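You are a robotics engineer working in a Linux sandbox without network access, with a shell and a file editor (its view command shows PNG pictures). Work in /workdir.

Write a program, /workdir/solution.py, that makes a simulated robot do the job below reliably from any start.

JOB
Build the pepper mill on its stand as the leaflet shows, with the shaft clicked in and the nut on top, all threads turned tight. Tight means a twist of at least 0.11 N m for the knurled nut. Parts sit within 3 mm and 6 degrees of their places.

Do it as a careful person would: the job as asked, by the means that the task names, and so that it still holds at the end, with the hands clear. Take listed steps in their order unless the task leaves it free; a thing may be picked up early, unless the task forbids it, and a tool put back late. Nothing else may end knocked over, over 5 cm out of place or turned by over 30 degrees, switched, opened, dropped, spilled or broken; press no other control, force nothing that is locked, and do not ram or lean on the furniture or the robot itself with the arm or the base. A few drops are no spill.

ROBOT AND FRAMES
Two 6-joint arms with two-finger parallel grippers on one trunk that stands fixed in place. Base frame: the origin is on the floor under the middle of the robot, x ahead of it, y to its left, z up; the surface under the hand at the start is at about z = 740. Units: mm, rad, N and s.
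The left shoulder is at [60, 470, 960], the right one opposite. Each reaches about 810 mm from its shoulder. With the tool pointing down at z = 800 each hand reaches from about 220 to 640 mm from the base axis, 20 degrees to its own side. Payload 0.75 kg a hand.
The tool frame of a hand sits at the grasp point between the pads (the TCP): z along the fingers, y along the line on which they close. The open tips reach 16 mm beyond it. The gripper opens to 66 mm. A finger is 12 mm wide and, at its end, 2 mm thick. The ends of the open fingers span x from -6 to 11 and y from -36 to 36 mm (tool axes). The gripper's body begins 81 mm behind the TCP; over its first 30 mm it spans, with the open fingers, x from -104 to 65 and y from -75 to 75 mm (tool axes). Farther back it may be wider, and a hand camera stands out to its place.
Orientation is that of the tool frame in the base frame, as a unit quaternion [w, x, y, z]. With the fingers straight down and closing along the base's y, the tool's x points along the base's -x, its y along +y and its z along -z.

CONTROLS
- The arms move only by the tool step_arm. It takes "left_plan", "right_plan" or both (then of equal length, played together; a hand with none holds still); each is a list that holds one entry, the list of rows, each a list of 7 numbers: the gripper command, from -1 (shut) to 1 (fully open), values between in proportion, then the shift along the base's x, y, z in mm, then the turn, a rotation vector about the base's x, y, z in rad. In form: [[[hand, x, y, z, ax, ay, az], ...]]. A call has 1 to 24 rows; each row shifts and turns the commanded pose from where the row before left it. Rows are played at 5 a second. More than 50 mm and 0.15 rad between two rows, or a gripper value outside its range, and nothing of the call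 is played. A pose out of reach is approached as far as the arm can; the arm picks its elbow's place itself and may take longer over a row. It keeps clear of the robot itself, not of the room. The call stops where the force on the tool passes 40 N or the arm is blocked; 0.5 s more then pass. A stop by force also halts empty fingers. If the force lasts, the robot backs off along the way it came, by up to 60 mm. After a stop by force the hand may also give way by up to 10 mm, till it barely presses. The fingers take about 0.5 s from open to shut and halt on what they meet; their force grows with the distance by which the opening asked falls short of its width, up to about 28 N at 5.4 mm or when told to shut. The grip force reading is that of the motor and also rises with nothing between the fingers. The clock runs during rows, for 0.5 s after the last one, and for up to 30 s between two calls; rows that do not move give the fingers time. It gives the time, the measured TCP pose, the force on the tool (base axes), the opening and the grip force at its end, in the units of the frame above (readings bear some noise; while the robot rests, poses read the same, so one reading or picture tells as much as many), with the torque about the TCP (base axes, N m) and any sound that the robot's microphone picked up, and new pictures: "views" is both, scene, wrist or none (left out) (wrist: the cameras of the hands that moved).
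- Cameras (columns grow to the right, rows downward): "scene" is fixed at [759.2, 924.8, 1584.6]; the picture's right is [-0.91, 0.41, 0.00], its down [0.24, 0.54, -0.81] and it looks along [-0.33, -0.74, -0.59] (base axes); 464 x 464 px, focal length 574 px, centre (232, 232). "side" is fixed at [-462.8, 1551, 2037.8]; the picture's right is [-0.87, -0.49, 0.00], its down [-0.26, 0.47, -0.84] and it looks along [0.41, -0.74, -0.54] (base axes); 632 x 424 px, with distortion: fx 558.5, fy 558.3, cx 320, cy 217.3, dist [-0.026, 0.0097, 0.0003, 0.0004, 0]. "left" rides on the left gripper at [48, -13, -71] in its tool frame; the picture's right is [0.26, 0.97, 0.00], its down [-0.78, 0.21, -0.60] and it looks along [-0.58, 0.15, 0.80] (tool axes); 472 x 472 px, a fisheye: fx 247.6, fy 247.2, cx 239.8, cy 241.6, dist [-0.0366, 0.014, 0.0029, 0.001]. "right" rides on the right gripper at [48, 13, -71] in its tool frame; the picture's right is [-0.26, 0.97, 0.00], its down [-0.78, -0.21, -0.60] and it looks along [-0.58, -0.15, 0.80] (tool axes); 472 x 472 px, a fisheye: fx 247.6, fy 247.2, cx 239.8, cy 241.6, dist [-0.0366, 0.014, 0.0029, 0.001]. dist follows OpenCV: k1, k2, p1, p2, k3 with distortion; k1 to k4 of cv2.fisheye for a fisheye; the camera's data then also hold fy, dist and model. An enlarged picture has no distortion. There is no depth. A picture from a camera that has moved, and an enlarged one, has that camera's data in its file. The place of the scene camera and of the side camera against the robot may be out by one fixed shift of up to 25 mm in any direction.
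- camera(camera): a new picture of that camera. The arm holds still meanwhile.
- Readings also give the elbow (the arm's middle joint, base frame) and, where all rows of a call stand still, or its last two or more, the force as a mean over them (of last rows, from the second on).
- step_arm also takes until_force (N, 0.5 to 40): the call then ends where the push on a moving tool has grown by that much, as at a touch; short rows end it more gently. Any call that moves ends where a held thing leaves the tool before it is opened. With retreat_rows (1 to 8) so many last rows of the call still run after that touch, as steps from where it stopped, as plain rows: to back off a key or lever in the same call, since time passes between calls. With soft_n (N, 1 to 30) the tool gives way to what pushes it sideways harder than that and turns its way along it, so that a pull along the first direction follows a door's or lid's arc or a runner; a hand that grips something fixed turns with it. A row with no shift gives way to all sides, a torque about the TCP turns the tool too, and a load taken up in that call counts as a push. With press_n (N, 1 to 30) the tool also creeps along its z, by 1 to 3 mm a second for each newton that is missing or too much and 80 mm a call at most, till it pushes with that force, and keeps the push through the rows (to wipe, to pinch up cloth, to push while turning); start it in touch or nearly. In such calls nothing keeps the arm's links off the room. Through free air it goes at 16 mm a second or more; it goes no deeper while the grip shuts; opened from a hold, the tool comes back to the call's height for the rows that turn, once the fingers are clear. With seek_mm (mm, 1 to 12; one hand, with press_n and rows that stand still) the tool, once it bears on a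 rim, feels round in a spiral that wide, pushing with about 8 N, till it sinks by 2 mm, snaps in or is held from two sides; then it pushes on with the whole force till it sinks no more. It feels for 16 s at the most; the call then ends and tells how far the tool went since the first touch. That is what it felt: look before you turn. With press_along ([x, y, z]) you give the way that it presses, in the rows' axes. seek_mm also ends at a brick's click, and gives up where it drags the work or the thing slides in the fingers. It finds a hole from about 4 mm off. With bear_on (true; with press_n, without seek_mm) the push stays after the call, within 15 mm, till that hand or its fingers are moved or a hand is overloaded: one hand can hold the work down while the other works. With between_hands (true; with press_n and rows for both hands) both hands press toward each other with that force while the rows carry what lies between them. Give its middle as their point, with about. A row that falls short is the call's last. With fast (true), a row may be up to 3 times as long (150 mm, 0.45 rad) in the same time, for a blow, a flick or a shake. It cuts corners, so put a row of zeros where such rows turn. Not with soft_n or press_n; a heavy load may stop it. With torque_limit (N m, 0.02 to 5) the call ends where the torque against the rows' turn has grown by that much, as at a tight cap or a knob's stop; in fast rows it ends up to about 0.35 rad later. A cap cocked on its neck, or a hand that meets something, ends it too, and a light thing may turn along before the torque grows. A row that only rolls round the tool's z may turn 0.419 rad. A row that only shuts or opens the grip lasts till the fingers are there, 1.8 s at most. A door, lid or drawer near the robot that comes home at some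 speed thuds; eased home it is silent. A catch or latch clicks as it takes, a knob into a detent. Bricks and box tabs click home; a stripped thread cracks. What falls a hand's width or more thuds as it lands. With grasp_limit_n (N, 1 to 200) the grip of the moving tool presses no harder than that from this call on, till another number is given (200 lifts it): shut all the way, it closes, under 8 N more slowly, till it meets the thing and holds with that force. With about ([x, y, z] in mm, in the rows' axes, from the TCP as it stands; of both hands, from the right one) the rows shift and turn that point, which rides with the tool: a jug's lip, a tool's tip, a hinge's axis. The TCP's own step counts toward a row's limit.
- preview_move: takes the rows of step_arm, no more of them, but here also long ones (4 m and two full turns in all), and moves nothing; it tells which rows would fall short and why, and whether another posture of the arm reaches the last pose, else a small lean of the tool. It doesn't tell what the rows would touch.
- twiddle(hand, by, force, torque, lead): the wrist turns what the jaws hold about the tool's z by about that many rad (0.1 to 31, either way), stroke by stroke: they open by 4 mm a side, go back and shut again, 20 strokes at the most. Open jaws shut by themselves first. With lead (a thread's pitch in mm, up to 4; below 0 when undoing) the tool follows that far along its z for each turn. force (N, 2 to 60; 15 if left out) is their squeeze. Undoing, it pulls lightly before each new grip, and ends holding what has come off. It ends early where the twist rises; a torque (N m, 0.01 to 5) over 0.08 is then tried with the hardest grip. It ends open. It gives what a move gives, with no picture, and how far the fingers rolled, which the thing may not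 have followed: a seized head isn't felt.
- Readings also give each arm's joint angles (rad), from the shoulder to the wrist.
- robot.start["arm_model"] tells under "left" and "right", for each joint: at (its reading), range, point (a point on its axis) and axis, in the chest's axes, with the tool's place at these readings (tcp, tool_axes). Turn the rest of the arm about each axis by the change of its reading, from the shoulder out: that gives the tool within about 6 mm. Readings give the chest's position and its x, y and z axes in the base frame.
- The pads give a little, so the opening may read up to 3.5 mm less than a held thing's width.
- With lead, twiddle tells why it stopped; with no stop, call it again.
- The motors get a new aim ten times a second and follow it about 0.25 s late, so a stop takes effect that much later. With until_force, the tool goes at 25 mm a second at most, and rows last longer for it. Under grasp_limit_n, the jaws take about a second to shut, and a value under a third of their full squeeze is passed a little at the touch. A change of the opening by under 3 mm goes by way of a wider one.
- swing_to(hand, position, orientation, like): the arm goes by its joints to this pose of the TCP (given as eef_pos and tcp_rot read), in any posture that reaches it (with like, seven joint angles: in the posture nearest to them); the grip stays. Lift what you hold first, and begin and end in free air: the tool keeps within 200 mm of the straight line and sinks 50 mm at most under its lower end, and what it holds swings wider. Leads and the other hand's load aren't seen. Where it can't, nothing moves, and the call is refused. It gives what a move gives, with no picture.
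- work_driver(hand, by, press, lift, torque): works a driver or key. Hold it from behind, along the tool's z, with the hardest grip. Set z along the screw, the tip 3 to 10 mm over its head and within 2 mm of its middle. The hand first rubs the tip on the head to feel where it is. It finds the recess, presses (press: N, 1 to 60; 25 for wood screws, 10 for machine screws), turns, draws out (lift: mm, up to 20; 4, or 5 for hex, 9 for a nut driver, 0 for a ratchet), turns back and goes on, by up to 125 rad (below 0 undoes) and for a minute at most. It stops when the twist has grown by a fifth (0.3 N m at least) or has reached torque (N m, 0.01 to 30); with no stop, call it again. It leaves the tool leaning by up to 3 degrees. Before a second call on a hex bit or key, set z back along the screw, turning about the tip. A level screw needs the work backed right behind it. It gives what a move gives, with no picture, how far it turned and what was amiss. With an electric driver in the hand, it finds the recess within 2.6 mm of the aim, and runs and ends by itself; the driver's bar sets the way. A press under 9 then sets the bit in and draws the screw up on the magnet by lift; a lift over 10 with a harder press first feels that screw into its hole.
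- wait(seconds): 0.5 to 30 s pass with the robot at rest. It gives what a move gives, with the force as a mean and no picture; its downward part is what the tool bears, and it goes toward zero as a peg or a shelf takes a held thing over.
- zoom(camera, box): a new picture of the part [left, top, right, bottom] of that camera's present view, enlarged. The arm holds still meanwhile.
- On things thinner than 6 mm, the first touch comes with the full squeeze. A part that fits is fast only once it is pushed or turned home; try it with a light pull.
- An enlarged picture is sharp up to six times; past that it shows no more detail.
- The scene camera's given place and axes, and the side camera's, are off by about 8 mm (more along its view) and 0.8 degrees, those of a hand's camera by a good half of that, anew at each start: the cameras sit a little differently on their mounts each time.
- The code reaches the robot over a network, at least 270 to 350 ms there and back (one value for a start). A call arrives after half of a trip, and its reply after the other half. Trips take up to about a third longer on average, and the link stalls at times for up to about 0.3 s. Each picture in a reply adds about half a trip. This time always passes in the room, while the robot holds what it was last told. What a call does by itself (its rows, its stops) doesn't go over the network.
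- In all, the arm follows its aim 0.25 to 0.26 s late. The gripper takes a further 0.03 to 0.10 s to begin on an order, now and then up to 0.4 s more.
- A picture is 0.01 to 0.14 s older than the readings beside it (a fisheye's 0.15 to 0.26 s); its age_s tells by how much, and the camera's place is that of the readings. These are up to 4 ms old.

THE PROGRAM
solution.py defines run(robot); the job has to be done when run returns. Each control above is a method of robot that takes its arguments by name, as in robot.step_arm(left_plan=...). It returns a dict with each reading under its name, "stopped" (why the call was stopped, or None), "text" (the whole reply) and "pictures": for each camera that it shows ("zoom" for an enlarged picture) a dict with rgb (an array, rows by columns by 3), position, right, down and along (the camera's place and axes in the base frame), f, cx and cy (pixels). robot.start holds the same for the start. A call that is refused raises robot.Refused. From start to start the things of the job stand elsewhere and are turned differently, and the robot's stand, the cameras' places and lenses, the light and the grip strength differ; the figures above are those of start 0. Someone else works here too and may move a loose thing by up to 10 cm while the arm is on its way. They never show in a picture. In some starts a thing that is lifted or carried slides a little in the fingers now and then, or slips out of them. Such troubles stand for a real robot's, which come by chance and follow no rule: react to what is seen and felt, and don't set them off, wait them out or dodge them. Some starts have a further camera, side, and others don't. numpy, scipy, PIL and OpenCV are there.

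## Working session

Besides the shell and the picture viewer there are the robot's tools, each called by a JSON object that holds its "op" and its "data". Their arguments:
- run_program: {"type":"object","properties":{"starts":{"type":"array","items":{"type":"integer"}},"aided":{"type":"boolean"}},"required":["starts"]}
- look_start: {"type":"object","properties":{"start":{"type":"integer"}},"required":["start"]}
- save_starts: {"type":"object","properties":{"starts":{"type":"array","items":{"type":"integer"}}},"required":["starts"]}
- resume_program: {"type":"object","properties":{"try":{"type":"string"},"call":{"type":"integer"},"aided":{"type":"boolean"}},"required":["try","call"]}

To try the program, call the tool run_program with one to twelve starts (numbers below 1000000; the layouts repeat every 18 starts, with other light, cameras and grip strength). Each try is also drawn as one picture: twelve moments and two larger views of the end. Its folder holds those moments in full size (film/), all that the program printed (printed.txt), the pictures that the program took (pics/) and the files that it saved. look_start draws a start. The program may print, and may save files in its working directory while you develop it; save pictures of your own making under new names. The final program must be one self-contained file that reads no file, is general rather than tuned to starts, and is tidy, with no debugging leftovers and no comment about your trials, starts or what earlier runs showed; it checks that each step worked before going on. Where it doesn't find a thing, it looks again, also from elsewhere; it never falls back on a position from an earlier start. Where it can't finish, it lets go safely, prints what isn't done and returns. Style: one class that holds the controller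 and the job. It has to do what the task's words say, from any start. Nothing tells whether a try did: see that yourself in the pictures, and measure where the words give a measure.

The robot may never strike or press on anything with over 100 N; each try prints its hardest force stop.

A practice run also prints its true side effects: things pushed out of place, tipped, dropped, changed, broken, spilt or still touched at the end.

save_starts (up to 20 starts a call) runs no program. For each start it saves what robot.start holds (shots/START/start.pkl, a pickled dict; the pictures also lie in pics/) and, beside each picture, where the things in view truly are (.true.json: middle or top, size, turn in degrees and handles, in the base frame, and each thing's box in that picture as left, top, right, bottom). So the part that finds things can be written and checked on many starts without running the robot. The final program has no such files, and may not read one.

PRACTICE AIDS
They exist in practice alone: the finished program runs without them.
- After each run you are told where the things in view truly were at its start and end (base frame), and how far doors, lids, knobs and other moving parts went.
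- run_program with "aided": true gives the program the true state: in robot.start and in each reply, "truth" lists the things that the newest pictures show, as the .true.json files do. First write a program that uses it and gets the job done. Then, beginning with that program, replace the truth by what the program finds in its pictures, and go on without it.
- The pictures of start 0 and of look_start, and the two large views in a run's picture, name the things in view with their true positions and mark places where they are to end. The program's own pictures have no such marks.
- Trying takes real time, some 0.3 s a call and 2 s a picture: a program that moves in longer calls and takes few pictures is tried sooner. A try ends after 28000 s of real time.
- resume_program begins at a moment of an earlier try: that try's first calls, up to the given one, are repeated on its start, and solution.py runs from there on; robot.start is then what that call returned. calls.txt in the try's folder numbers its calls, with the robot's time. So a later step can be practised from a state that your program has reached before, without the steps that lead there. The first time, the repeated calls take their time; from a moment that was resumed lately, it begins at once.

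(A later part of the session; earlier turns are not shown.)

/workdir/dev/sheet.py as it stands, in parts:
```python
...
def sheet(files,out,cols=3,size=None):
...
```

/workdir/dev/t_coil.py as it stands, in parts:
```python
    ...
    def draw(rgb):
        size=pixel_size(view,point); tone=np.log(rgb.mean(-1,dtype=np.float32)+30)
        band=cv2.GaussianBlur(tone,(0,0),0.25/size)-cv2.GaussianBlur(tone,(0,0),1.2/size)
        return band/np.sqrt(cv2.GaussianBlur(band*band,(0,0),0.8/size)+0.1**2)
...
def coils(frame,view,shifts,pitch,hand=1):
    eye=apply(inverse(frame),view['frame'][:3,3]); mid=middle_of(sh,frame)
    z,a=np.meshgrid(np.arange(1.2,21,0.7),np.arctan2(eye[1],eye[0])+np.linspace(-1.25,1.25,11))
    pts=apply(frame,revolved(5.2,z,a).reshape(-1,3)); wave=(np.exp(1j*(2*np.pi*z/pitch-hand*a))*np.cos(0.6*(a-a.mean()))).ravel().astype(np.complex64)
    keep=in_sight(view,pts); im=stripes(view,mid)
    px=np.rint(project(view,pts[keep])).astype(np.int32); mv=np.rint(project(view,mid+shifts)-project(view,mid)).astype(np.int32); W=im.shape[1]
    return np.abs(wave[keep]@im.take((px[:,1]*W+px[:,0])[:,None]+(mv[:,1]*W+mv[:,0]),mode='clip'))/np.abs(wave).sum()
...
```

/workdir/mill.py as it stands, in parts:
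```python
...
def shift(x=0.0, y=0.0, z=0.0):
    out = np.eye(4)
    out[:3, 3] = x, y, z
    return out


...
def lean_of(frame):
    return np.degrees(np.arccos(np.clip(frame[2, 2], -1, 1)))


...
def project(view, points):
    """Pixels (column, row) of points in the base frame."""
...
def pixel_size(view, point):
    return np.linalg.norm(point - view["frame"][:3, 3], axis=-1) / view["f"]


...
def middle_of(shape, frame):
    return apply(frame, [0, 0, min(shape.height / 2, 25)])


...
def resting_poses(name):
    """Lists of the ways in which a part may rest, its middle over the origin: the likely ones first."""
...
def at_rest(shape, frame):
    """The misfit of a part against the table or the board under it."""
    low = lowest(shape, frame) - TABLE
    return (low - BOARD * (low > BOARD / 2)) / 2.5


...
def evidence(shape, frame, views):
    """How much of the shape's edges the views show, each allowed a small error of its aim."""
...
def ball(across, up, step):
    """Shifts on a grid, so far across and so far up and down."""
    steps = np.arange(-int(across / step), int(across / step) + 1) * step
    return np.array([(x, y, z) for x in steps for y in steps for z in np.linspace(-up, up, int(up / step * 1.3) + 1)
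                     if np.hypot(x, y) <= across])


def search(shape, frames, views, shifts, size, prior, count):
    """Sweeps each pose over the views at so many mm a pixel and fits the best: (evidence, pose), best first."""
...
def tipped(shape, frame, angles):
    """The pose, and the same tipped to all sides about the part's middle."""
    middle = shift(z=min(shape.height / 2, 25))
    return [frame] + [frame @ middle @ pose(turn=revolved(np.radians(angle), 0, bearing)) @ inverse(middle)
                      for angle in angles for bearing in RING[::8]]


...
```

```bash
cd /workdir; cat > dev/t_coil2.py <<'E'
from t_coil import *
ims=[]
for k,V in enumerate(S):
    c=np.array(V[0]['truth']['mill spring']['centre']); spot=c+[3,-3,0]
    R=resting_poses('spring'); out=[]
    for fr in ([shift(*spot[:2])@f for f in R[0]],[shift(*spot[:2])@f for f in R[1]][:32]):
        B=ball(14,4,1.2); res=[]
        for f in fr:
            a,b=coils(f,V[0],B,2.95),coils(f,V[1],B,2.95); s=np.sqrt(a*b); j=s.argmax(); res.append((s[j],shift(*B[j])@f))
        s,f=max(res,key=lambda r:r[0]); B=ball(2,2,0.4); res=[]
        for g in tipped(sh,f,(3,6)):
            a,b=coils(g,V[0],B,2.95),coils(g,V[1],B,2.95); s=np.sqrt(a*b); j=s.argmax(); res.append((s[j],shift(*B[j])@g,a[j],b[j]))
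        out.append(max(res,key=lambda r:r[0]))
    prior=lambda f:np.r_[at_rest(sh,f),f[:2,2]/0.01]
    e,g=search(sh,[shift(*spot[:2])@f for f in R[0]],V,ball(14,4,0.85),0.6,prior,8)[0]
    g,_=fit(sh,g,V,prior,(0.8,0.6,0.5,0.4,0.3,0.3))
    print(k,V[0]['truth']['mill spring']['tilt'],' | '.join('%.2f (%.2f %.2f) %s %.0f'%(s,a,b,(middle_of(sh,f)-c).round(1),lean_of(f)) for s,f,a,b in out),'| edge %.2f %.2f'%(evidence(sh,g,V[:1]),evidence(sh,g,V[1:2])),(middle_of(sh,g)-c).round(1))
    if V[0]['truth']['mill spring']['tilt']>45 or k<2:
      for v in V[:2]:
        im=v['rgb'].copy(); f=out[1][1] if k>1 else g; draw(v,sh,f,im=im); p=project(v,middle_of(sh,f)); r=int(20/pixel_size(v,c)); ims.append(cv2.resize(cv2.getRectSubPix(im,(2*r,2*r),tuple(p)),(260,260)))
sheet(ims,'v/a.png',6,260)
E
time python3 dev/t_coil2.py
```

```text
0 0 0.27 (0.25 0.29) [ 5.   2.6 -0.9] 0 | 0.10 (0.10 0.10) [ 5.8  1.  -7.1] 88 | edge 0.26 0.30 [ 5.1  2.9 -3. ]
1 0 0.28 (0.32 0.24) [ 5.   2.6 -0.2] 0 | 0.12 (0.10 0.15) [ 4.2  2.2 -1.8] 92 | edge 0.28 0.26 [ 5.2  2.9 -2.6]
2 90 0.04 (0.08 0.02) [ 0.6 -3.  17.5] 6 | 0.44 (0.43 0.46) [7.8 2.6 1.9] 90 | edge 0.14 0.18 [ 0.8 -7.2  6.8]
3 90 0.03 (0.05 0.02) [ 3.4  1.4 -1.9] 6 | 0.45 (0.44 0.47) [7.  1.4 3.2] 93 | edge 0.15 0.20 [ 2.9 -6.5  6.1]
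4 90 0.04 (0.08 0.02) [ 4.6 -1.8 12.1] 6 | 0.45 (0.42 0.47) [7.  1.  3.9] 93 | edge 0.14 0.14 [ 1.7 -5.2  2.7]
5 0 0.25 (0.28 0.23) [ 1.4 -0.2 -2.2] 0 | 0.10 (0.09 0.11) [-1.8 -4.2  2.2] 88 | edge 0.22 0.25 [ 2.3  0.7 -2.6]
6 0 0.10 (0.28 0.04) [ 1.8 -1.4 -0.2] 3 | 0.08 (0.08 0.08) [ 5.8 -0.2  7.6] 90 | edge 0.26 0.19 [ 2.5 -2.1 -2.8]
7 0 0.08 (0.18 0.03) [5.8 1.  5.1] 6 | 0.09 (0.08 0.09) [ 5.4 -2.6 -3.8] 90 | edge 0.25 0.18 [ 5.2 -0.2 -4. ]
8 0 0.08 (0.20 0.03) [-2.2  1.8 -0.9] 0 | 0.08 (0.10 0.07) [-0.2  3.8 -1.1] 88 | edge 0.30 0.24 [-2.   0.8 -4.2]
9 90 0.02 (0.03 0.02) [1.  3.  3.5] 6 | 0.44 (0.46 0.43) [3.  1.  3.9] 86 | edge 0.08 0.14 [-3.3 -6.4 -0.7]
10 0 0.09 (0.21 0.04) [ 1.8 -0.2 -5.5] 3 | 0.08 (0.11 0.06) [ 2.2 -1.   1.6] 84 | edge 0.28 0.25 [ 2.7 -0.  -3.6]
11 0 0.13 (0.29 0.06) [ 0.6  6.2 -1.5] 3 | 0.08 (0.10 0.07) [-1.   5.4 -0.4] 86 | edge 0.28 0.26 [ 1.3  7.  -1.7]
12 0 0.09 (0.22 0.04) [ 3.  -2.2  0.5] 3 | 0.08 (0.10 0.06) [ 0.6 -1.4  0.2] 84 | edge 0.30 0.25 [ 3.5 -1.8 -0.9]
13 0 0.10 (0.26 0.04) [ 1.4 -1.   0.5] 3 | 0.07 (0.07 0.08) [ 3.  -2.6  2.2] 94 | edge 0.26 0.22 [ 2.6 -1.8 -3. ]
real	0m8.632s
user	0m13.489s
sys	0m0.307s
```

View /workdir/v/a.png

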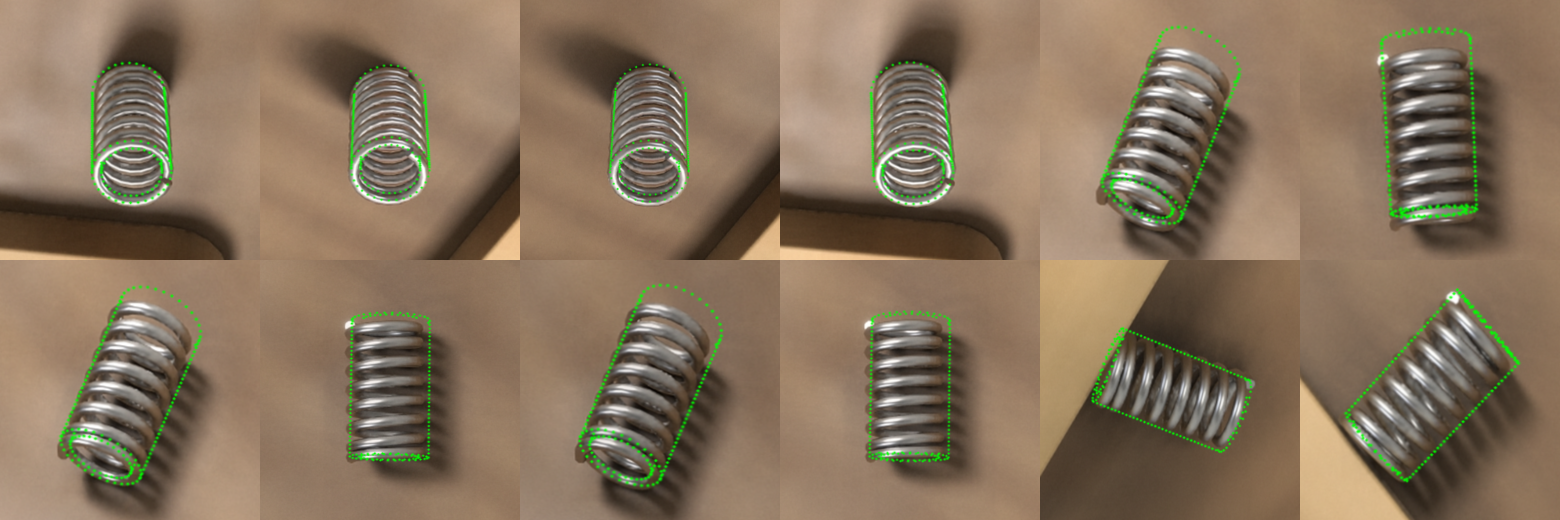

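```bash
cd /workdir; for r in 021_start16 021_start9 021_start8 021_start0; do dev/lg $r 'inspect' | grep -v spring | sed -E 's/^\[[0-9]+ [0-9]+s\] inspect //; s/ v \[.*//' | awk -v r=$r '{print substr(r,10), $0}' | awk '!(/shoulder/ && c++>3)'; done | cut -c1-90
```

```text
16 stand e[2.5 -0.4 0.9] lean 0.2/0 yaw -0.6 score 0.99 0.40 left
16 plate e[-124.5 -414.9 12.] lean 76.6/42 yaw 10.4 score -0.26 0.11 right
16 plate e[-0. -0.6 1.] lean 41.9/42 yaw -8.5 score 0.77 0.37 right
16 shaft e[-0.5 1.2 1.4] lean 0.3/0 yaw -0.7 score 1.03 0.40 right
16 ring e[2. -0.4 1.3] lean 0.1/0 score 1.00 0.40 right
16 foot e[3.5 -3.4 -0.8] lean 0.1/0 score 0.49 0.20 left
16 foot e[72.3 -269.7 2.8] lean 14.6/0 score -0.05 0.05 left
16 foot e[4.2 -2. -0.7] lean 0.0/0 score 0.66 0.24 left
16 band e[1.1 -3.1 -1.3] lean 0.1/0 score 1.04 0.40 left
16 waist e[3.1 -0.8 -1.4] lean 0.2/0 score 0.97 0.37 right
16 window e[5.6 -2.6 -0.9] lean 0.1/0 score 0.44 0.11 left
16 window e[-132.7 -1087.5 5.6] lean 89.6/0 score -0.18 0.06 right
16 window e[5.6 -2.5 -1.] lean 0.1/0 score 0.57 0.14 left
16 shoulder e[4.3 -1.6 -0.5] lean 0.1/0 score 0.89 0.30 left
16 bush e[0.1 -0.7 0.9] lean 0.1/0 score 1.06 0.35 right
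16 plate e[0.2 -0.7 1.] lean 41.9/42 yaw -7.5 score 0.75 0.35 right
16 head e[3.4 -0.5 0.5] lean 0.6/0 score 0.96 0.29 left
16 nut e[-0.1 -0.1 1.5] lean 0.1/0 score 1.08 0.29 right
9 stand e[3.4 -2.6 3.] lean 0.4/0 yaw -0.2 score 0.98 0.37 right
9 shaft e[2.8 -4. 2.] lean 0.4/0 yaw -0.6 score 1.06 0.42 right
9 ring e[2.8 -1.2 2.] lean 0.0/0 score 0.99 0.39 right
9 foot e[4.4 -0.2 1.3] lean 0.2/0 score 0.83 0.31 left
9 band e[3.6 -1. 0.6] lean 0.1/0 score 0.97 0.38 left
9 waist e[4.7 -2.6 0.9] lean 18.9/19 score 0.79 0.29 left
9 window e[3.9 -2.5 1.3] lean 0.3/0 score 0.90 0.21 left
9 window e[-72.7 -16.1 14.5] lean 84.2/0 score -0.15 0.06 left
9 window e[3.4 -2.8 0.9] lean 0.4/0 score 1.02 0.31 left
9 window e[3.6 -2.4 7.4] lean 179.8/0 score 0.64 0.18 left
9 window e[1.5 4.6 2.7] lean 97.7/87 score 0.39 0.09 left
9 window e[-16.1 -14.4 -0.4] lean 86.5/87 score 0.51 0.14 left
9 window e[-2.6 -1.9 2.] lean 91.5/87 score 0.49 0.11 left
9 window e[6.3 -0. 4.6] lean 87.8/87 score 0.69 0.15 left
9 shoulder e[4.4 -1.4 1.5] lean 0.1/0 score 0.89 0.34 left
8 stand e[5.6 2.5 1.1] lean 0.2/0 yaw 0.3 score 1.00 0.40 right
8 shaft e[5.7 -2.6 -1.] lean 0.3/0 yaw -0.6 score 1.06 0.40 right
8 ring e[6.2 -0.5 -0.5] lean 0.1/0 score 0.84 0.37 right
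8 foot e[5.5 3. -2.1] lean 16.2/17 score 0.98 0.37 left
8 band e[5.5 0.6 -0.1] lean 0.3/0 score 0.93 0.35 right
8 band e[6.9 45.2 -2.2] lean 7.6/0 score -0.21 0.04 left
8 band e[3.8 0.8 -1.5] lean 0.3/0 score 0.70 0.25 left
8 waist e[4.2 0.6 -2.7] lean 0.1/0 score 0.93 0.37 left
8 window e[3. 2.6 -1.5] lean 0.0/0 score 1.04 0.25 left
8 shoulder e[5.1 3.5 -1.4] lean 0.3/0 score 0.99 0.35 left
8 shoulder e[-3.8 78.1 -126.5] lean 79.7/20 score 0.08 0.15 right
8 shoulder e[56.9 -16.6 -138.3] lean 31.9/20 score -0.38 0.06 right
8 shoulder e[-4.2 -70.2 -121.] lean 89.8/20 score -0.01 0.13 right
0 stand e[4.9 2.3 0.6] lean 0.4/0 yaw 0.3 score 1.02 0.42 right
0 shaft e[6.8 2.9 1.4] lean 0.2/0 yaw 13.3 score 1.03 0.39 right
0 ring e[6.1 1.8 1.2] lean 0.3/0 score 0.75 0.38 right
```

```bash
cd /workdir; wc -l src/*.py dev/*.py; cat src/a_geo.py src/m_ctl.py
```

```text
   234 src/a_geo.py
   103 src/b_cal.py
   268 src/c_shape.py
    67 src/d_parts.py
   428 src/e_find.py
   103 src/f_plan.py
   231 src/m_ctl.py
   147 src/n_plan.py
   236 src/o_pick.py
   145 src/p_put.py
    54 src/q_job.py
    69 dev/ba.py
    62 dev/base.py
     9 dev/crop.py
    66 dev/devrun.py
    17 dev/fing.py
    13 dev/fits.py
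    27 dev/fric.py
    37 dev/kfit.py
    27 dev/kin.py
    12 dev/lay.py
     7 dev/lib.py
    14 dev/mkck.py
    13 dev/nutx.py
    10 dev/ortho.py
    18 dev/ov.py
    17 dev/ov2.py
    62 dev/prof.py
    31 dev/prof2.py
    45 dev/prof3.py
    20 dev/seq.py
    14 dev/sheet.py
    11 dev/show.py
    15 dev/t_b.py
    41 dev/t_body.py
    20 dev/t_cal.py
    22 dev/t_cal2.py
    24 dev/t_coil.py
    21 dev/t_coil2.py
    14 dev/t_conf.py
    10 dev/t_conf2.py
    12 dev/t_dbg.py
    25 dev/t_feat.py
    11 dev/t_feat2.py
    12 dev/t_fing.py
    13 dev/t_fing2.py
    37 dev/t_fing3.py
     8 dev/t_fing4.py
    15 dev/t_hand.py
    10 dev/t_id.py
    19 dev/t_loc.py
    15 dev/t_map.py
     8 dev/t_map2.py
    11 dev/t_meas.py
     7 dev/t_meas2.py
    22 dev/t_nut.py
    13 dev/t_plan.py
    16 dev/t_plan2.py
    18 dev/t_relay.py
    15 dev/t_relay2.py
     6 dev/t_spots.py
     7 dev/t_spr.py
    19 dev/t_spr2.py
    21 dev/t_spr3.py
    29 dev/t_spr4.py
    11 dev/t_tip.py
     4 dev/t_wood.py
    53 dev/tour.py
  3221 total
"""Builds the pepper mill with two soft arms and their hand cameras.

Lengths are in mm. A pose is a 4 x 4 matrix in the base frame.
"""
import itertools
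import re
from types import SimpleNamespace

import cv2
import numpy as np
from scipy import ndimage
from scipy.optimize import linear_sum_assignment
from scipy.spatial import ConvexHull
from scipy.spatial.transform import Rotation

HANDS = ("left", "right")
OTHER = {"left": "right", "right": "left"}
SIDE = {"left": -1.0, "right": 1.0}
UP = np.array([0.0, 0.0, 1.0])

# ------------------------------------------------------------------ geometry


def unit(v):
    v = np.asarray(v, float)
    return v / (np.linalg.norm(v, axis=-1, keepdims=True) + 1e-12)


def pose(place=(0, 0, 0), turn=(0, 0, 0)):
    """The pose with this place and this rotation vector."""
    out = np.eye(4)
    out[:3, :3] = cv2.Rodrigues(np.array(turn, float))[0]
    out[:3, 3] = place
    return out


def turn_of(frame):
    return Rotation.from_matrix(frame[..., :3, :3]).as_rotvec()


def spin(axis, angle):
    """Turns about a coordinate axis, one for each angle."""
    angle = np.asarray(angle, float)
    out = np.zeros(angle.shape + (4, 4)) + np.eye(4)
    i, j = (axis + 1) % 3, (axis + 2) % 3
    out[..., i, i] = out[..., j, j] = np.cos(angle)
    out[..., j, i] = np.sin(angle)
    out[..., i, j] = -np.sin(angle)
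    return out


def shift(x=0.0, y=0.0, z=0.0):
    out = np.eye(4)
    out[:3, 3] = x, y, z
    return out


def inverse(frame):
    return np.linalg.inv(frame)


def apply(frame, points):
    return np.asarray(points, float) @ np.swapaxes(frame[..., :3, :3], -1, -2) + (
        frame[..., None, :3, 3] if frame.ndim > 2 else frame[:3, 3])


def nudged(frame, step):
    """The frame shifted by step[:3] and turned about its own origin by step[3:]."""
    out = pose(turn=step[3:]) @ frame
    out[:3, 3] = frame[:3, 3] + step[:3]
    return out


def gap(start, end):
    """The step that nudges start to end."""
    return np.r_[end[:3, 3] - start[:3, 3], turn_of(end @ inverse(start))]


def between(start, end, count):
    step = gap(start, end)
    return np.array([nudged(start, step * k / count) for k in range(1, count + 1)])


def aligned(frame, axis):
    """The frame turned the shortest way till its z lies along the axis."""
    normal = np.cross(frame[:3, 2], unit(axis))
    angle = np.arctan2(np.linalg.norm(normal), frame[:3, 2] @ unit(axis))
    normal = unit(normal) if np.linalg.norm(normal) > 1e-6 else frame[:3, 0]
    return nudged(frame, np.r_[0, 0, 0, normal * angle])


def lean_of(frame):
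    return np.degrees(np.arccos(np.clip(frame[2, 2], -1, 1)))


def yaw_of(frame):
    return np.arctan2(frame[1, 0] - frame[0, 1], frame[0, 0] + frame[1, 1])


def wrap(angle, period=2 * np.pi):
    return (angle + period / 2) % period - period / 2


def skew(v):
    return np.cross(np.eye(3), v[..., None, :])


def hand_turn(heading, lean, camera_on_top=True):
    """Fingers down, then leant by so many degrees toward the heading (rad)."""
    down = spin(2, heading) @ spin(1, np.pi - np.radians(lean))
    return down @ spin(2, np.pi) if camera_on_top else down


# ------------------------------------------------------------------ the arms

UPPER_ARM = np.array([59.55, 0.0, 300.0])
FOREARM = 300.0
HAND_LENGTH = 199.7
JOINT_LOW = np.array([-3.054, -1.815, 0.035, -3.054, -1.832, -3.054])
JOINT_HIGH = np.array([3.054, 1.221, 3.106, 3.054, 2.199, 3.054])
MAX_OPENING = 66.0


def shoulder_of(hand):
    return np.array([60.0, -470.0 * SIDE[hand], 960.0])


def links(hand, q):
    """Frames of the upper arm, the forearm, the wrist and the tool."""
    q = np.asarray(q, float)
    side = SIDE[hand]
    upper = shift(*shoulder_of(hand)) @ spin(2, side * q[..., 0]) @ spin(1, q[..., 1])
    fore = upper @ shift(*UPPER_ARM) @ spin(1, q[..., 2])
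    wrist = fore @ shift(z=FOREARM) @ spin(2, side * q[..., 3]) @ spin(1, q[..., 4])
    return upper, fore, wrist, wrist @ spin(2, side * q[..., 5]) @ shift(z=HAND_LENGTH)


def forward(hand, q):
    return links(hand, q)[3]


def solve_joints(hand, tool, flip):
    """Joint angles for tool poses, with the wrist bent as flip (1 or -1) says; NaN out of reach."""
    side, length = SIDE[hand], np.linalg.norm(UPPER_ARM)
    crank = np.arctan2(UPPER_ARM[0], UPPER_ARM[2])
    wrist = tool[..., :3, 3] - tool[..., :3, 2] * HAND_LENGTH - shoulder_of(hand)
    cosine = ((wrist ** 2).sum(-1) - length ** 2 - FOREARM ** 2) / (2 * length * FOREARM)
    elbow = np.arccos(np.where(np.abs(cosine) < 1, cosine, np.nan))
    lift = np.arctan2(np.hypot(wrist[..., 0], wrist[..., 1]), wrist[..., 2])
    lift = lift - np.arctan2(FOREARM * np.sin(elbow), length + FOREARM * np.cos(elbow))
    yaw = np.arctan2(wrist[..., 1], wrist[..., 0])
    rest = spin(1, -lift - elbow) @ spin(2, -yaw) @ tool
    return np.stack([
        side * yaw, lift - crank, elbow + crank,
        side * np.arctan2(flip * rest[..., 1, 2], flip * rest[..., 0, 2]),
        flip * np.arccos(np.clip(rest[..., 2, 2], -1, 1)),
        side * np.arctan2(flip * rest[..., 2, 1], -flip * rest[..., 2, 0])], -1)


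def within_range(q, margin=0.08):
    return ((q > JOINT_LOW + margin) & (q < JOINT_HIGH - margin)).all(-1)


def loads(hand, q):
    """The lever of the hand's weight about each joint, in units of 100 mm."""
    upper, fore, wrist, tool = links(hand, q)
    weight = tool[..., :3, 3] - 100 * tool[..., :3, 2] - 30 * tool[..., :3, 0]
    hinges = [(upper, 1), (fore, 1), (fore, 2), (wrist, 1), (tool, 2)]
    levers = [np.cross(weight - f[..., :3, 3], f[..., :3, k])[..., 2] / 100 for f, k in hinges]
    return np.stack([0 * levers[0]] + levers, -1) * [1, 1, 1, SIDE[hand], 1, SIDE[hand]]


def dead_band(hand, q):
    """Middle and half width of the range in which each joint rests beside its command."""
    load = loads(hand, q)
    middle = load * [0, 4.4, 2.2, 2.0, 2.0, 2.0]
    half = np.abs(load) * [0, 3.9, 1.9, 0, 0, 0] + [2.3, 0, 0, 2.8, 4.0, 3.0]
    return middle / 1000, half / 1000


# ------------------------------------------------------------------ cameras


def camera_frame(picture):
    frame = np.eye(4)
    u, _, v = np.linalg.svd(np.stack([picture[k] for k in ("right", "down", "along")], 1))
    frame[:3, :3] = u @ v
    frame[:3, 3] = picture["position"]
    return frame


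def fisheye_radius(angle, dist):
    return angle * (1 + sum(k * angle ** (2 * n + 2) for n, k in enumerate(dist)))


def project(view, points):
    """Pixels (column, row) of points in the base frame."""
    frame = view["frame"]
    local = (np.asarray(points, float) - frame[:3, 3]) @ frame[:3, :3]
    if view.get("model") == "fisheye":
        off = np.linalg.norm(local[..., :2], axis=-1, keepdims=True) + 1e-9
        angle = np.minimum(np.arctan2(off, local[..., 2:]), 1.5)
        flat = local[..., :2] / off * fisheye_radius(angle, view["dist"])
    else:
        flat = local[..., :2] / np.maximum(local[..., 2:], 1e-3)
    return flat * [view["f"], view.get("fy", view["f"])] + [view["cx"] - 0.5, view["cy"] - 0.5]


def bearings(view, pixels):
    """Unit rays through pixels, in the camera's axes."""
    flat = np.asarray(pixels, float) - [view["cx"] - 0.5, view["cy"] - 0.5]
    flat = flat / [view["f"], view.get("fy", view["f"])]
    if view.get("model") != "fisheye":
        return unit(np.concatenate([flat, np.ones_like(flat[..., :1])], -1))
    radius = np.linalg.norm(flat, axis=-1, keepdims=True) + 1e-9
    angle = radius
    for _ in range(6):
        angle = angle * radius / fisheye_radius(angle, view["dist"])
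    return np.concatenate([flat / radius * np.sin(angle), np.cos(angle)], -1)


def on_plane(view, pixels, height):
    """Where the rays through pixels meet the level plane at this height."""
    eye = view["frame"][:3, 3]
    rays = bearings(view, pixels) @ view["frame"][:3, :3].T
    return eye + rays * (height - eye[2]) / np.minimum(rays[..., 2:], -1e-3)


def sample(image, pixels):
    """The image's values at pixels (an array of rows by columns by 2)."""
    return cv2.remap(image, pixels.astype(np.float32), None, cv2.INTER_LINEAR,
                     borderMode=cv2.BORDER_REPLICATE)


# ------------------------------------------------------------------ the controller and the job

SAFE_HEIGHT = 1040.0
PARK = np.array([-0.04, -0.38, 1.82, 0.0, 1.7, -0.04])
TOUR = np.array([
    [-0.61, -0.14, 1.78, 0.68, 1.46, 1.59], [0.25, -0.04, 1.92, 0.82, 0.53, 2.11],
    [0.49, 0.27, 1.35, 0.52, 1.12, 2.16], [0.83, 0.31, 1.28, 0.47, 1.23, 2.12],
    [0.29, 0.16, 1.27, 0.87, 1.68, 1.66], [0.81, -0.02, 1.43, -0.11, 1.34, 0.26],
    [0.92, 0.23, 1.23, 0.08, 1.61, -0.88], [1.08, 0.38, 1.23, -0.75, 1.8, -1.29],
    [0.56, 0.19, 1.35, -0.34, 1.65, -1.44], [0.18, -0.23, 1.76, -0.2, 1.73, -1.03],
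    [0.18, -0.06, 1.52, 0.04, 1.6, -0.48]])


class PepperMill:
    """Drives both arms, looks for the parts and builds the mill."""

    def __init__(self, robot):
        self.robot = robot
        self.reading = robot.start
        self.errors = {h: np.zeros(len(ERROR_SPREAD)) for h in HANDS}
        self.aim = {h: self.read_tool(h) for h in HANDS}
        self.drift = {h: np.zeros((2, 6)) for h in HANDS}
        self.grip = {h: 1.0 for h in HANDS}
        self.lens = {h: robot.start["pictures"][h] for h in HANDS}
        self.mount = {h: inverse(self.read_tool(h)) @ camera_frame(self.lens[h]) for h in HANDS}
        self.wood = {}
        self.ground = None
        self.table_level = TABLE
        self.sightings = []
        self.places = {}
        self.built = []
        self.held = None
        self.tried = []
        self.last_hand = "left"
        self.clicked = False

    # -------------------------------------------------------------- readings

    def call(self, control, **arguments):
        try:
            reply = getattr(self.robot, control)(**arguments)
        except self.robot.Refused as reason:
            raise RuntimeError("%s was refused: %s" % (control, reason)) from reason
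        if "left_eef_pos" in reply:
            self.reading = reply
        for sound in re.findall(r"\b(snap|pop)\b", reply["text"]):
            self.clicked = sound == "snap"
        return reply

    def joints(self, hand):
        return np.delete(self.reading[hand + "_joint angles"], 2)

    def read_tool(self, hand):
        turn = Rotation.from_quat(np.roll(self.reading[hand + "_tcp_rot"], -1))
        return pose(self.reading[hand + "_eef_pos"], turn.as_rotvec())

    def opening(self, hand):
        return self.reading[hand + "_opening"]

    def tool_at(self, hand, q):
        """Where the fingers truly are when the joints read q."""
        return forward(hand, true_joints(hand, q, self.errors[hand]))

    def tool(self, hand):
        q = self.joints(hand)
        return self.tool_at(hand, q) @ inverse(forward(hand, q)) @ self.read_tool(hand)

    def joints_for(self, hand, tool, flip=None):
        """The joint readings at which the fingers truly are at these poses."""
        flip = flip or (1 if self.joints(hand)[4] > 0 else -1)
        true = solve_joints(hand, tool, flip)
        return 2 * true - true_joints(hand, true, self.errors[hand])

    # -------------------------------------------------------------- moving

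    def play(self, hand, aims, **options):
        """Commands these poses, one a row. Gives why the arm stopped short, if it did."""
        rows = []
        for aim in aims:
            step = gap(self.aim[hand], aim)
            count = int(max(np.linalg.norm(step[:3]) / 48, np.linalg.norm(step[3:]) / 0.145)) + 1
            rows += [[self.grip[hand], *(step / count).tolist()]] * count
            self.aim[hand] = aim
        for first in range(0, len(rows), 24):
            reply = self.call("step_arm", **{hand + "_plan": [rows[first:first + 24]]}, **options)
            if reply["stopped"] or "out of reach" in reply["text"]:
                self.aim[hand] = self.read_tool(hand)
                return reply["stopped"] or "out of reach"
        return None

    def follow(self, hand, tools, free=True):
        """Leads the fingers through these poses, making up for each joint's sag and friction."""
        here = self.joints_for(hand, self.tool(hand))
        path = self.joints_for(hand, np.asarray(tools))
        if not np.isfinite(path).all():
            raise RuntimeError("a pose is out of reach")
        read = solve_joints(hand, self.read_tool(hand), np.sign(here[4]))
        path = read + wrap(np.vstack([here, path]) - here)
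        way = np.clip(np.diff(path, axis=0) / 0.0008, -1, 1)
        way = np.vstack([way[:1], way])
        middle, half = dead_band(hand, path)
        drift = self.drift[hand]
        command = path - middle + way * half - (drift[0] * (1 - way) + drift[1] * (1 + way)) / 2
        stopped = self.play(hand, forward(hand, command[0 if len(tools) > 1 else 1:]))
        if free and not stopped:
            miss = wrap(self.joints_for(hand, self.tool(hand)) - here - (path[-1] - read))
            drift += 0.6 * np.clip(miss, -0.015, 0.015) * np.maximum([-way[-1], way[-1]], 0)
        return stopped

    def line(self, hand, goal, stride=14.0, free=True):
        start = self.tool(hand)
        step = gap(start, goal)
        count = int(max(np.linalg.norm(step[:3]), 150 * np.linalg.norm(step[3:])) / stride) + 1
        return self.follow(hand, between(start, goal, count), free)

    def settle(self, hand, goal, within=0.8, point=(0, 0, 0), tries=7):
        """Closes in on the goal till the point (in the tool's frame) is within so many mm."""
        for _ in range(tries):
            tool = self.tool(hand)
            miss = (apply(goal, point) - apply(tool, point)) * [1, 1, 0.6]
            if np.linalg.norm(miss) < within and np.linalg.norm(gap(tool, goal)[3:]) < 0.012:
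                return True
            if self.line(hand, goal):
                break
        return False

    def swing(self, hand, q):
        """Goes straight by the joints to these readings."""
        start = self.joints(hand)
        count = int(np.abs((q - start) * [1.6, 1.6, 1.2, 0.7, 0.8, 0.4]).max()) + 1
        for leg in np.linspace(start, q, count + 1)[1:]:
            middle, half = dead_band(hand, leg)
            leg = leg - middle + half * np.clip((q - start) / 0.03, -1, 1)
            aim = forward(hand, leg)
            reply = self.call("swing_to", hand=hand, position=aim[:3, 3].tolist(),
                              orientation=np.roll(Rotation.from_matrix(aim[:3, :3]).as_quat(), 1).tolist(),
                              like=np.insert(leg, 2, 0).tolist())
            self.aim[hand] = self.read_tool(hand) if reply["stopped"] else aim
            if reply["stopped"]:
                return reply["stopped"]
        self.drift[hand] *= 0.5
        return None

    def set_jaws(self, hand, opening, **options):
        self.grip[hand] = float(np.clip(2 * opening / MAX_OPENING - 1, -1, 1))
        self.play(hand, [self.aim[hand]] * 2, **options)
        return self.opening(hand)

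    # -------------------------------------------------------------- looking

    def register(self, view):
        """Gives a view the true place of its camera and of its hand."""
        hand, q = view["hand"], view["q"]
        view["frame"] = true_camera(view, self.errors[hand])
        view["tool"] = view["frame"] @ inverse(self.eye(hand))
        view["wood"] = self.wood.get(hand)
        return view

    def eye(self, hand):
        """The camera's pose in the frame of the fingers."""
        return nudged(self.mount[hand], self.errors[hand][11:])

    def look(self, hand, points=None, margin=0.0):
        """A picture from this hand; enlarged to these points and so many mm round them, if given."""
        if points is None:
            view = dict(self.call("camera", camera=hand)["pictures"][hand])
        else:
            lens = dict(self.lens[hand], frame=self.tool(hand) @ self.eye(hand))
            points = np.reshape(points, (-1, 3))
            around = (points[:, None] + margin * np.vstack([np.eye(3), -np.eye(3)])).reshape(-1, 3)
            pixels = project(lens, around)
            size = lens["rgb"].shape[0]
            half = np.clip(np.ptp(pixels, axis=0).max() / 2, 36, 150)
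            middle = np.clip((pixels.min(0) + pixels.max(0)) / 2, half, size - half)
            box = [int(round(v)) for v in (*(middle - half), *(middle + half))]
            view = dict(self.call("zoom", camera=hand, box=box)["pictures"]["zoom"])
        view.update(hand=hand, q=self.joints(hand), read=camera_frame(view), opening=self.opening(hand))
        return self.register(view)

    def look_down(self, spot, margin, hands=HANDS):
        """An enlarged picture of the table round the spot, from a safe height."""
        target = np.array([spot[0], spot[1], TABLE + 10])
        rim = target + revolved(margin, 0, RING[::8])
        options = []
        for hand in hands:
            inward = unit((shoulder_of(hand) - target) * [1, 1, 0])
            for heading, lean, back in itertools.product(RING[::4], (8, 20, 32), (0, 60, 120, 180, 240)):
                tool = hand_turn(heading, lean)
                tool[:3, 3] = target + back * inward - apply(tool, self.eye(hand)[:3, 3])
                tool[2, 3] = SAFE_HEIGHT
                q = self.joints_for(hand, tool, 1)
                if within_range(q) and q[4] > 0.4:
                    view = dict(self.lens[hand], tool=tool, frame=tool @ self.eye(hand), opening=self.opening(hand))
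                    travel = np.abs(q - self.joints(hand)).sum()
                    options.append((back / 40 + 0.3 * travel - 20 * in_sight(view, rim).mean(), hand, q))
        if not options:
            raise RuntimeError("no view of the table at %.0f, %.0f" % tuple(spot[:2]))
        _, hand, q = min(options, key=lambda option: option[0])
        self.park(OTHER[hand])
        self.go(hand, q)
        return dict(self.look(hand, rim), blockers=[(SHAPES[name], self.places[name]) for name in self.built])

    def go(self, hand, q):
        """Goes to a posture high above the table."""
        if self.ground:
            self.travel(hand, self.tool_at(hand, q))
        elif self.swing(hand, q):
            raise RuntimeError("the arm was stopped on its way")

    def park(self, hand):
        if np.abs(self.joints(hand) - PARK).max() > 0.1:
            self.go(hand, PARK)

    def calibrate(self):
        """Finds both arms' joint errors from pictures of the table taken in many postures."""
        views = []
        for hand in HANDS:
            self.play(hand, [shift(z=max(0, SAFE_HEIGHT + 20 - self.aim[hand][2, 3])) @ self.aim[hand]])
            self.park(hand)
        for hand in HANDS:
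            for q in TOUR:
                self.swing(hand, q)
                views.append(self.look(hand))
            self.park(hand)
        for view in views:
            view["free"] = free_pixels(view)
        self.errors, _, _, counts = adjust_arms(views, feature_tracks(views))
        for hand in HANDS:
            self.wood[hand] = np.median([table_tone(self.register(v)) for v in views if v["hand"] == hand], axis=0)
        return [self.register(view) for view in views]
```

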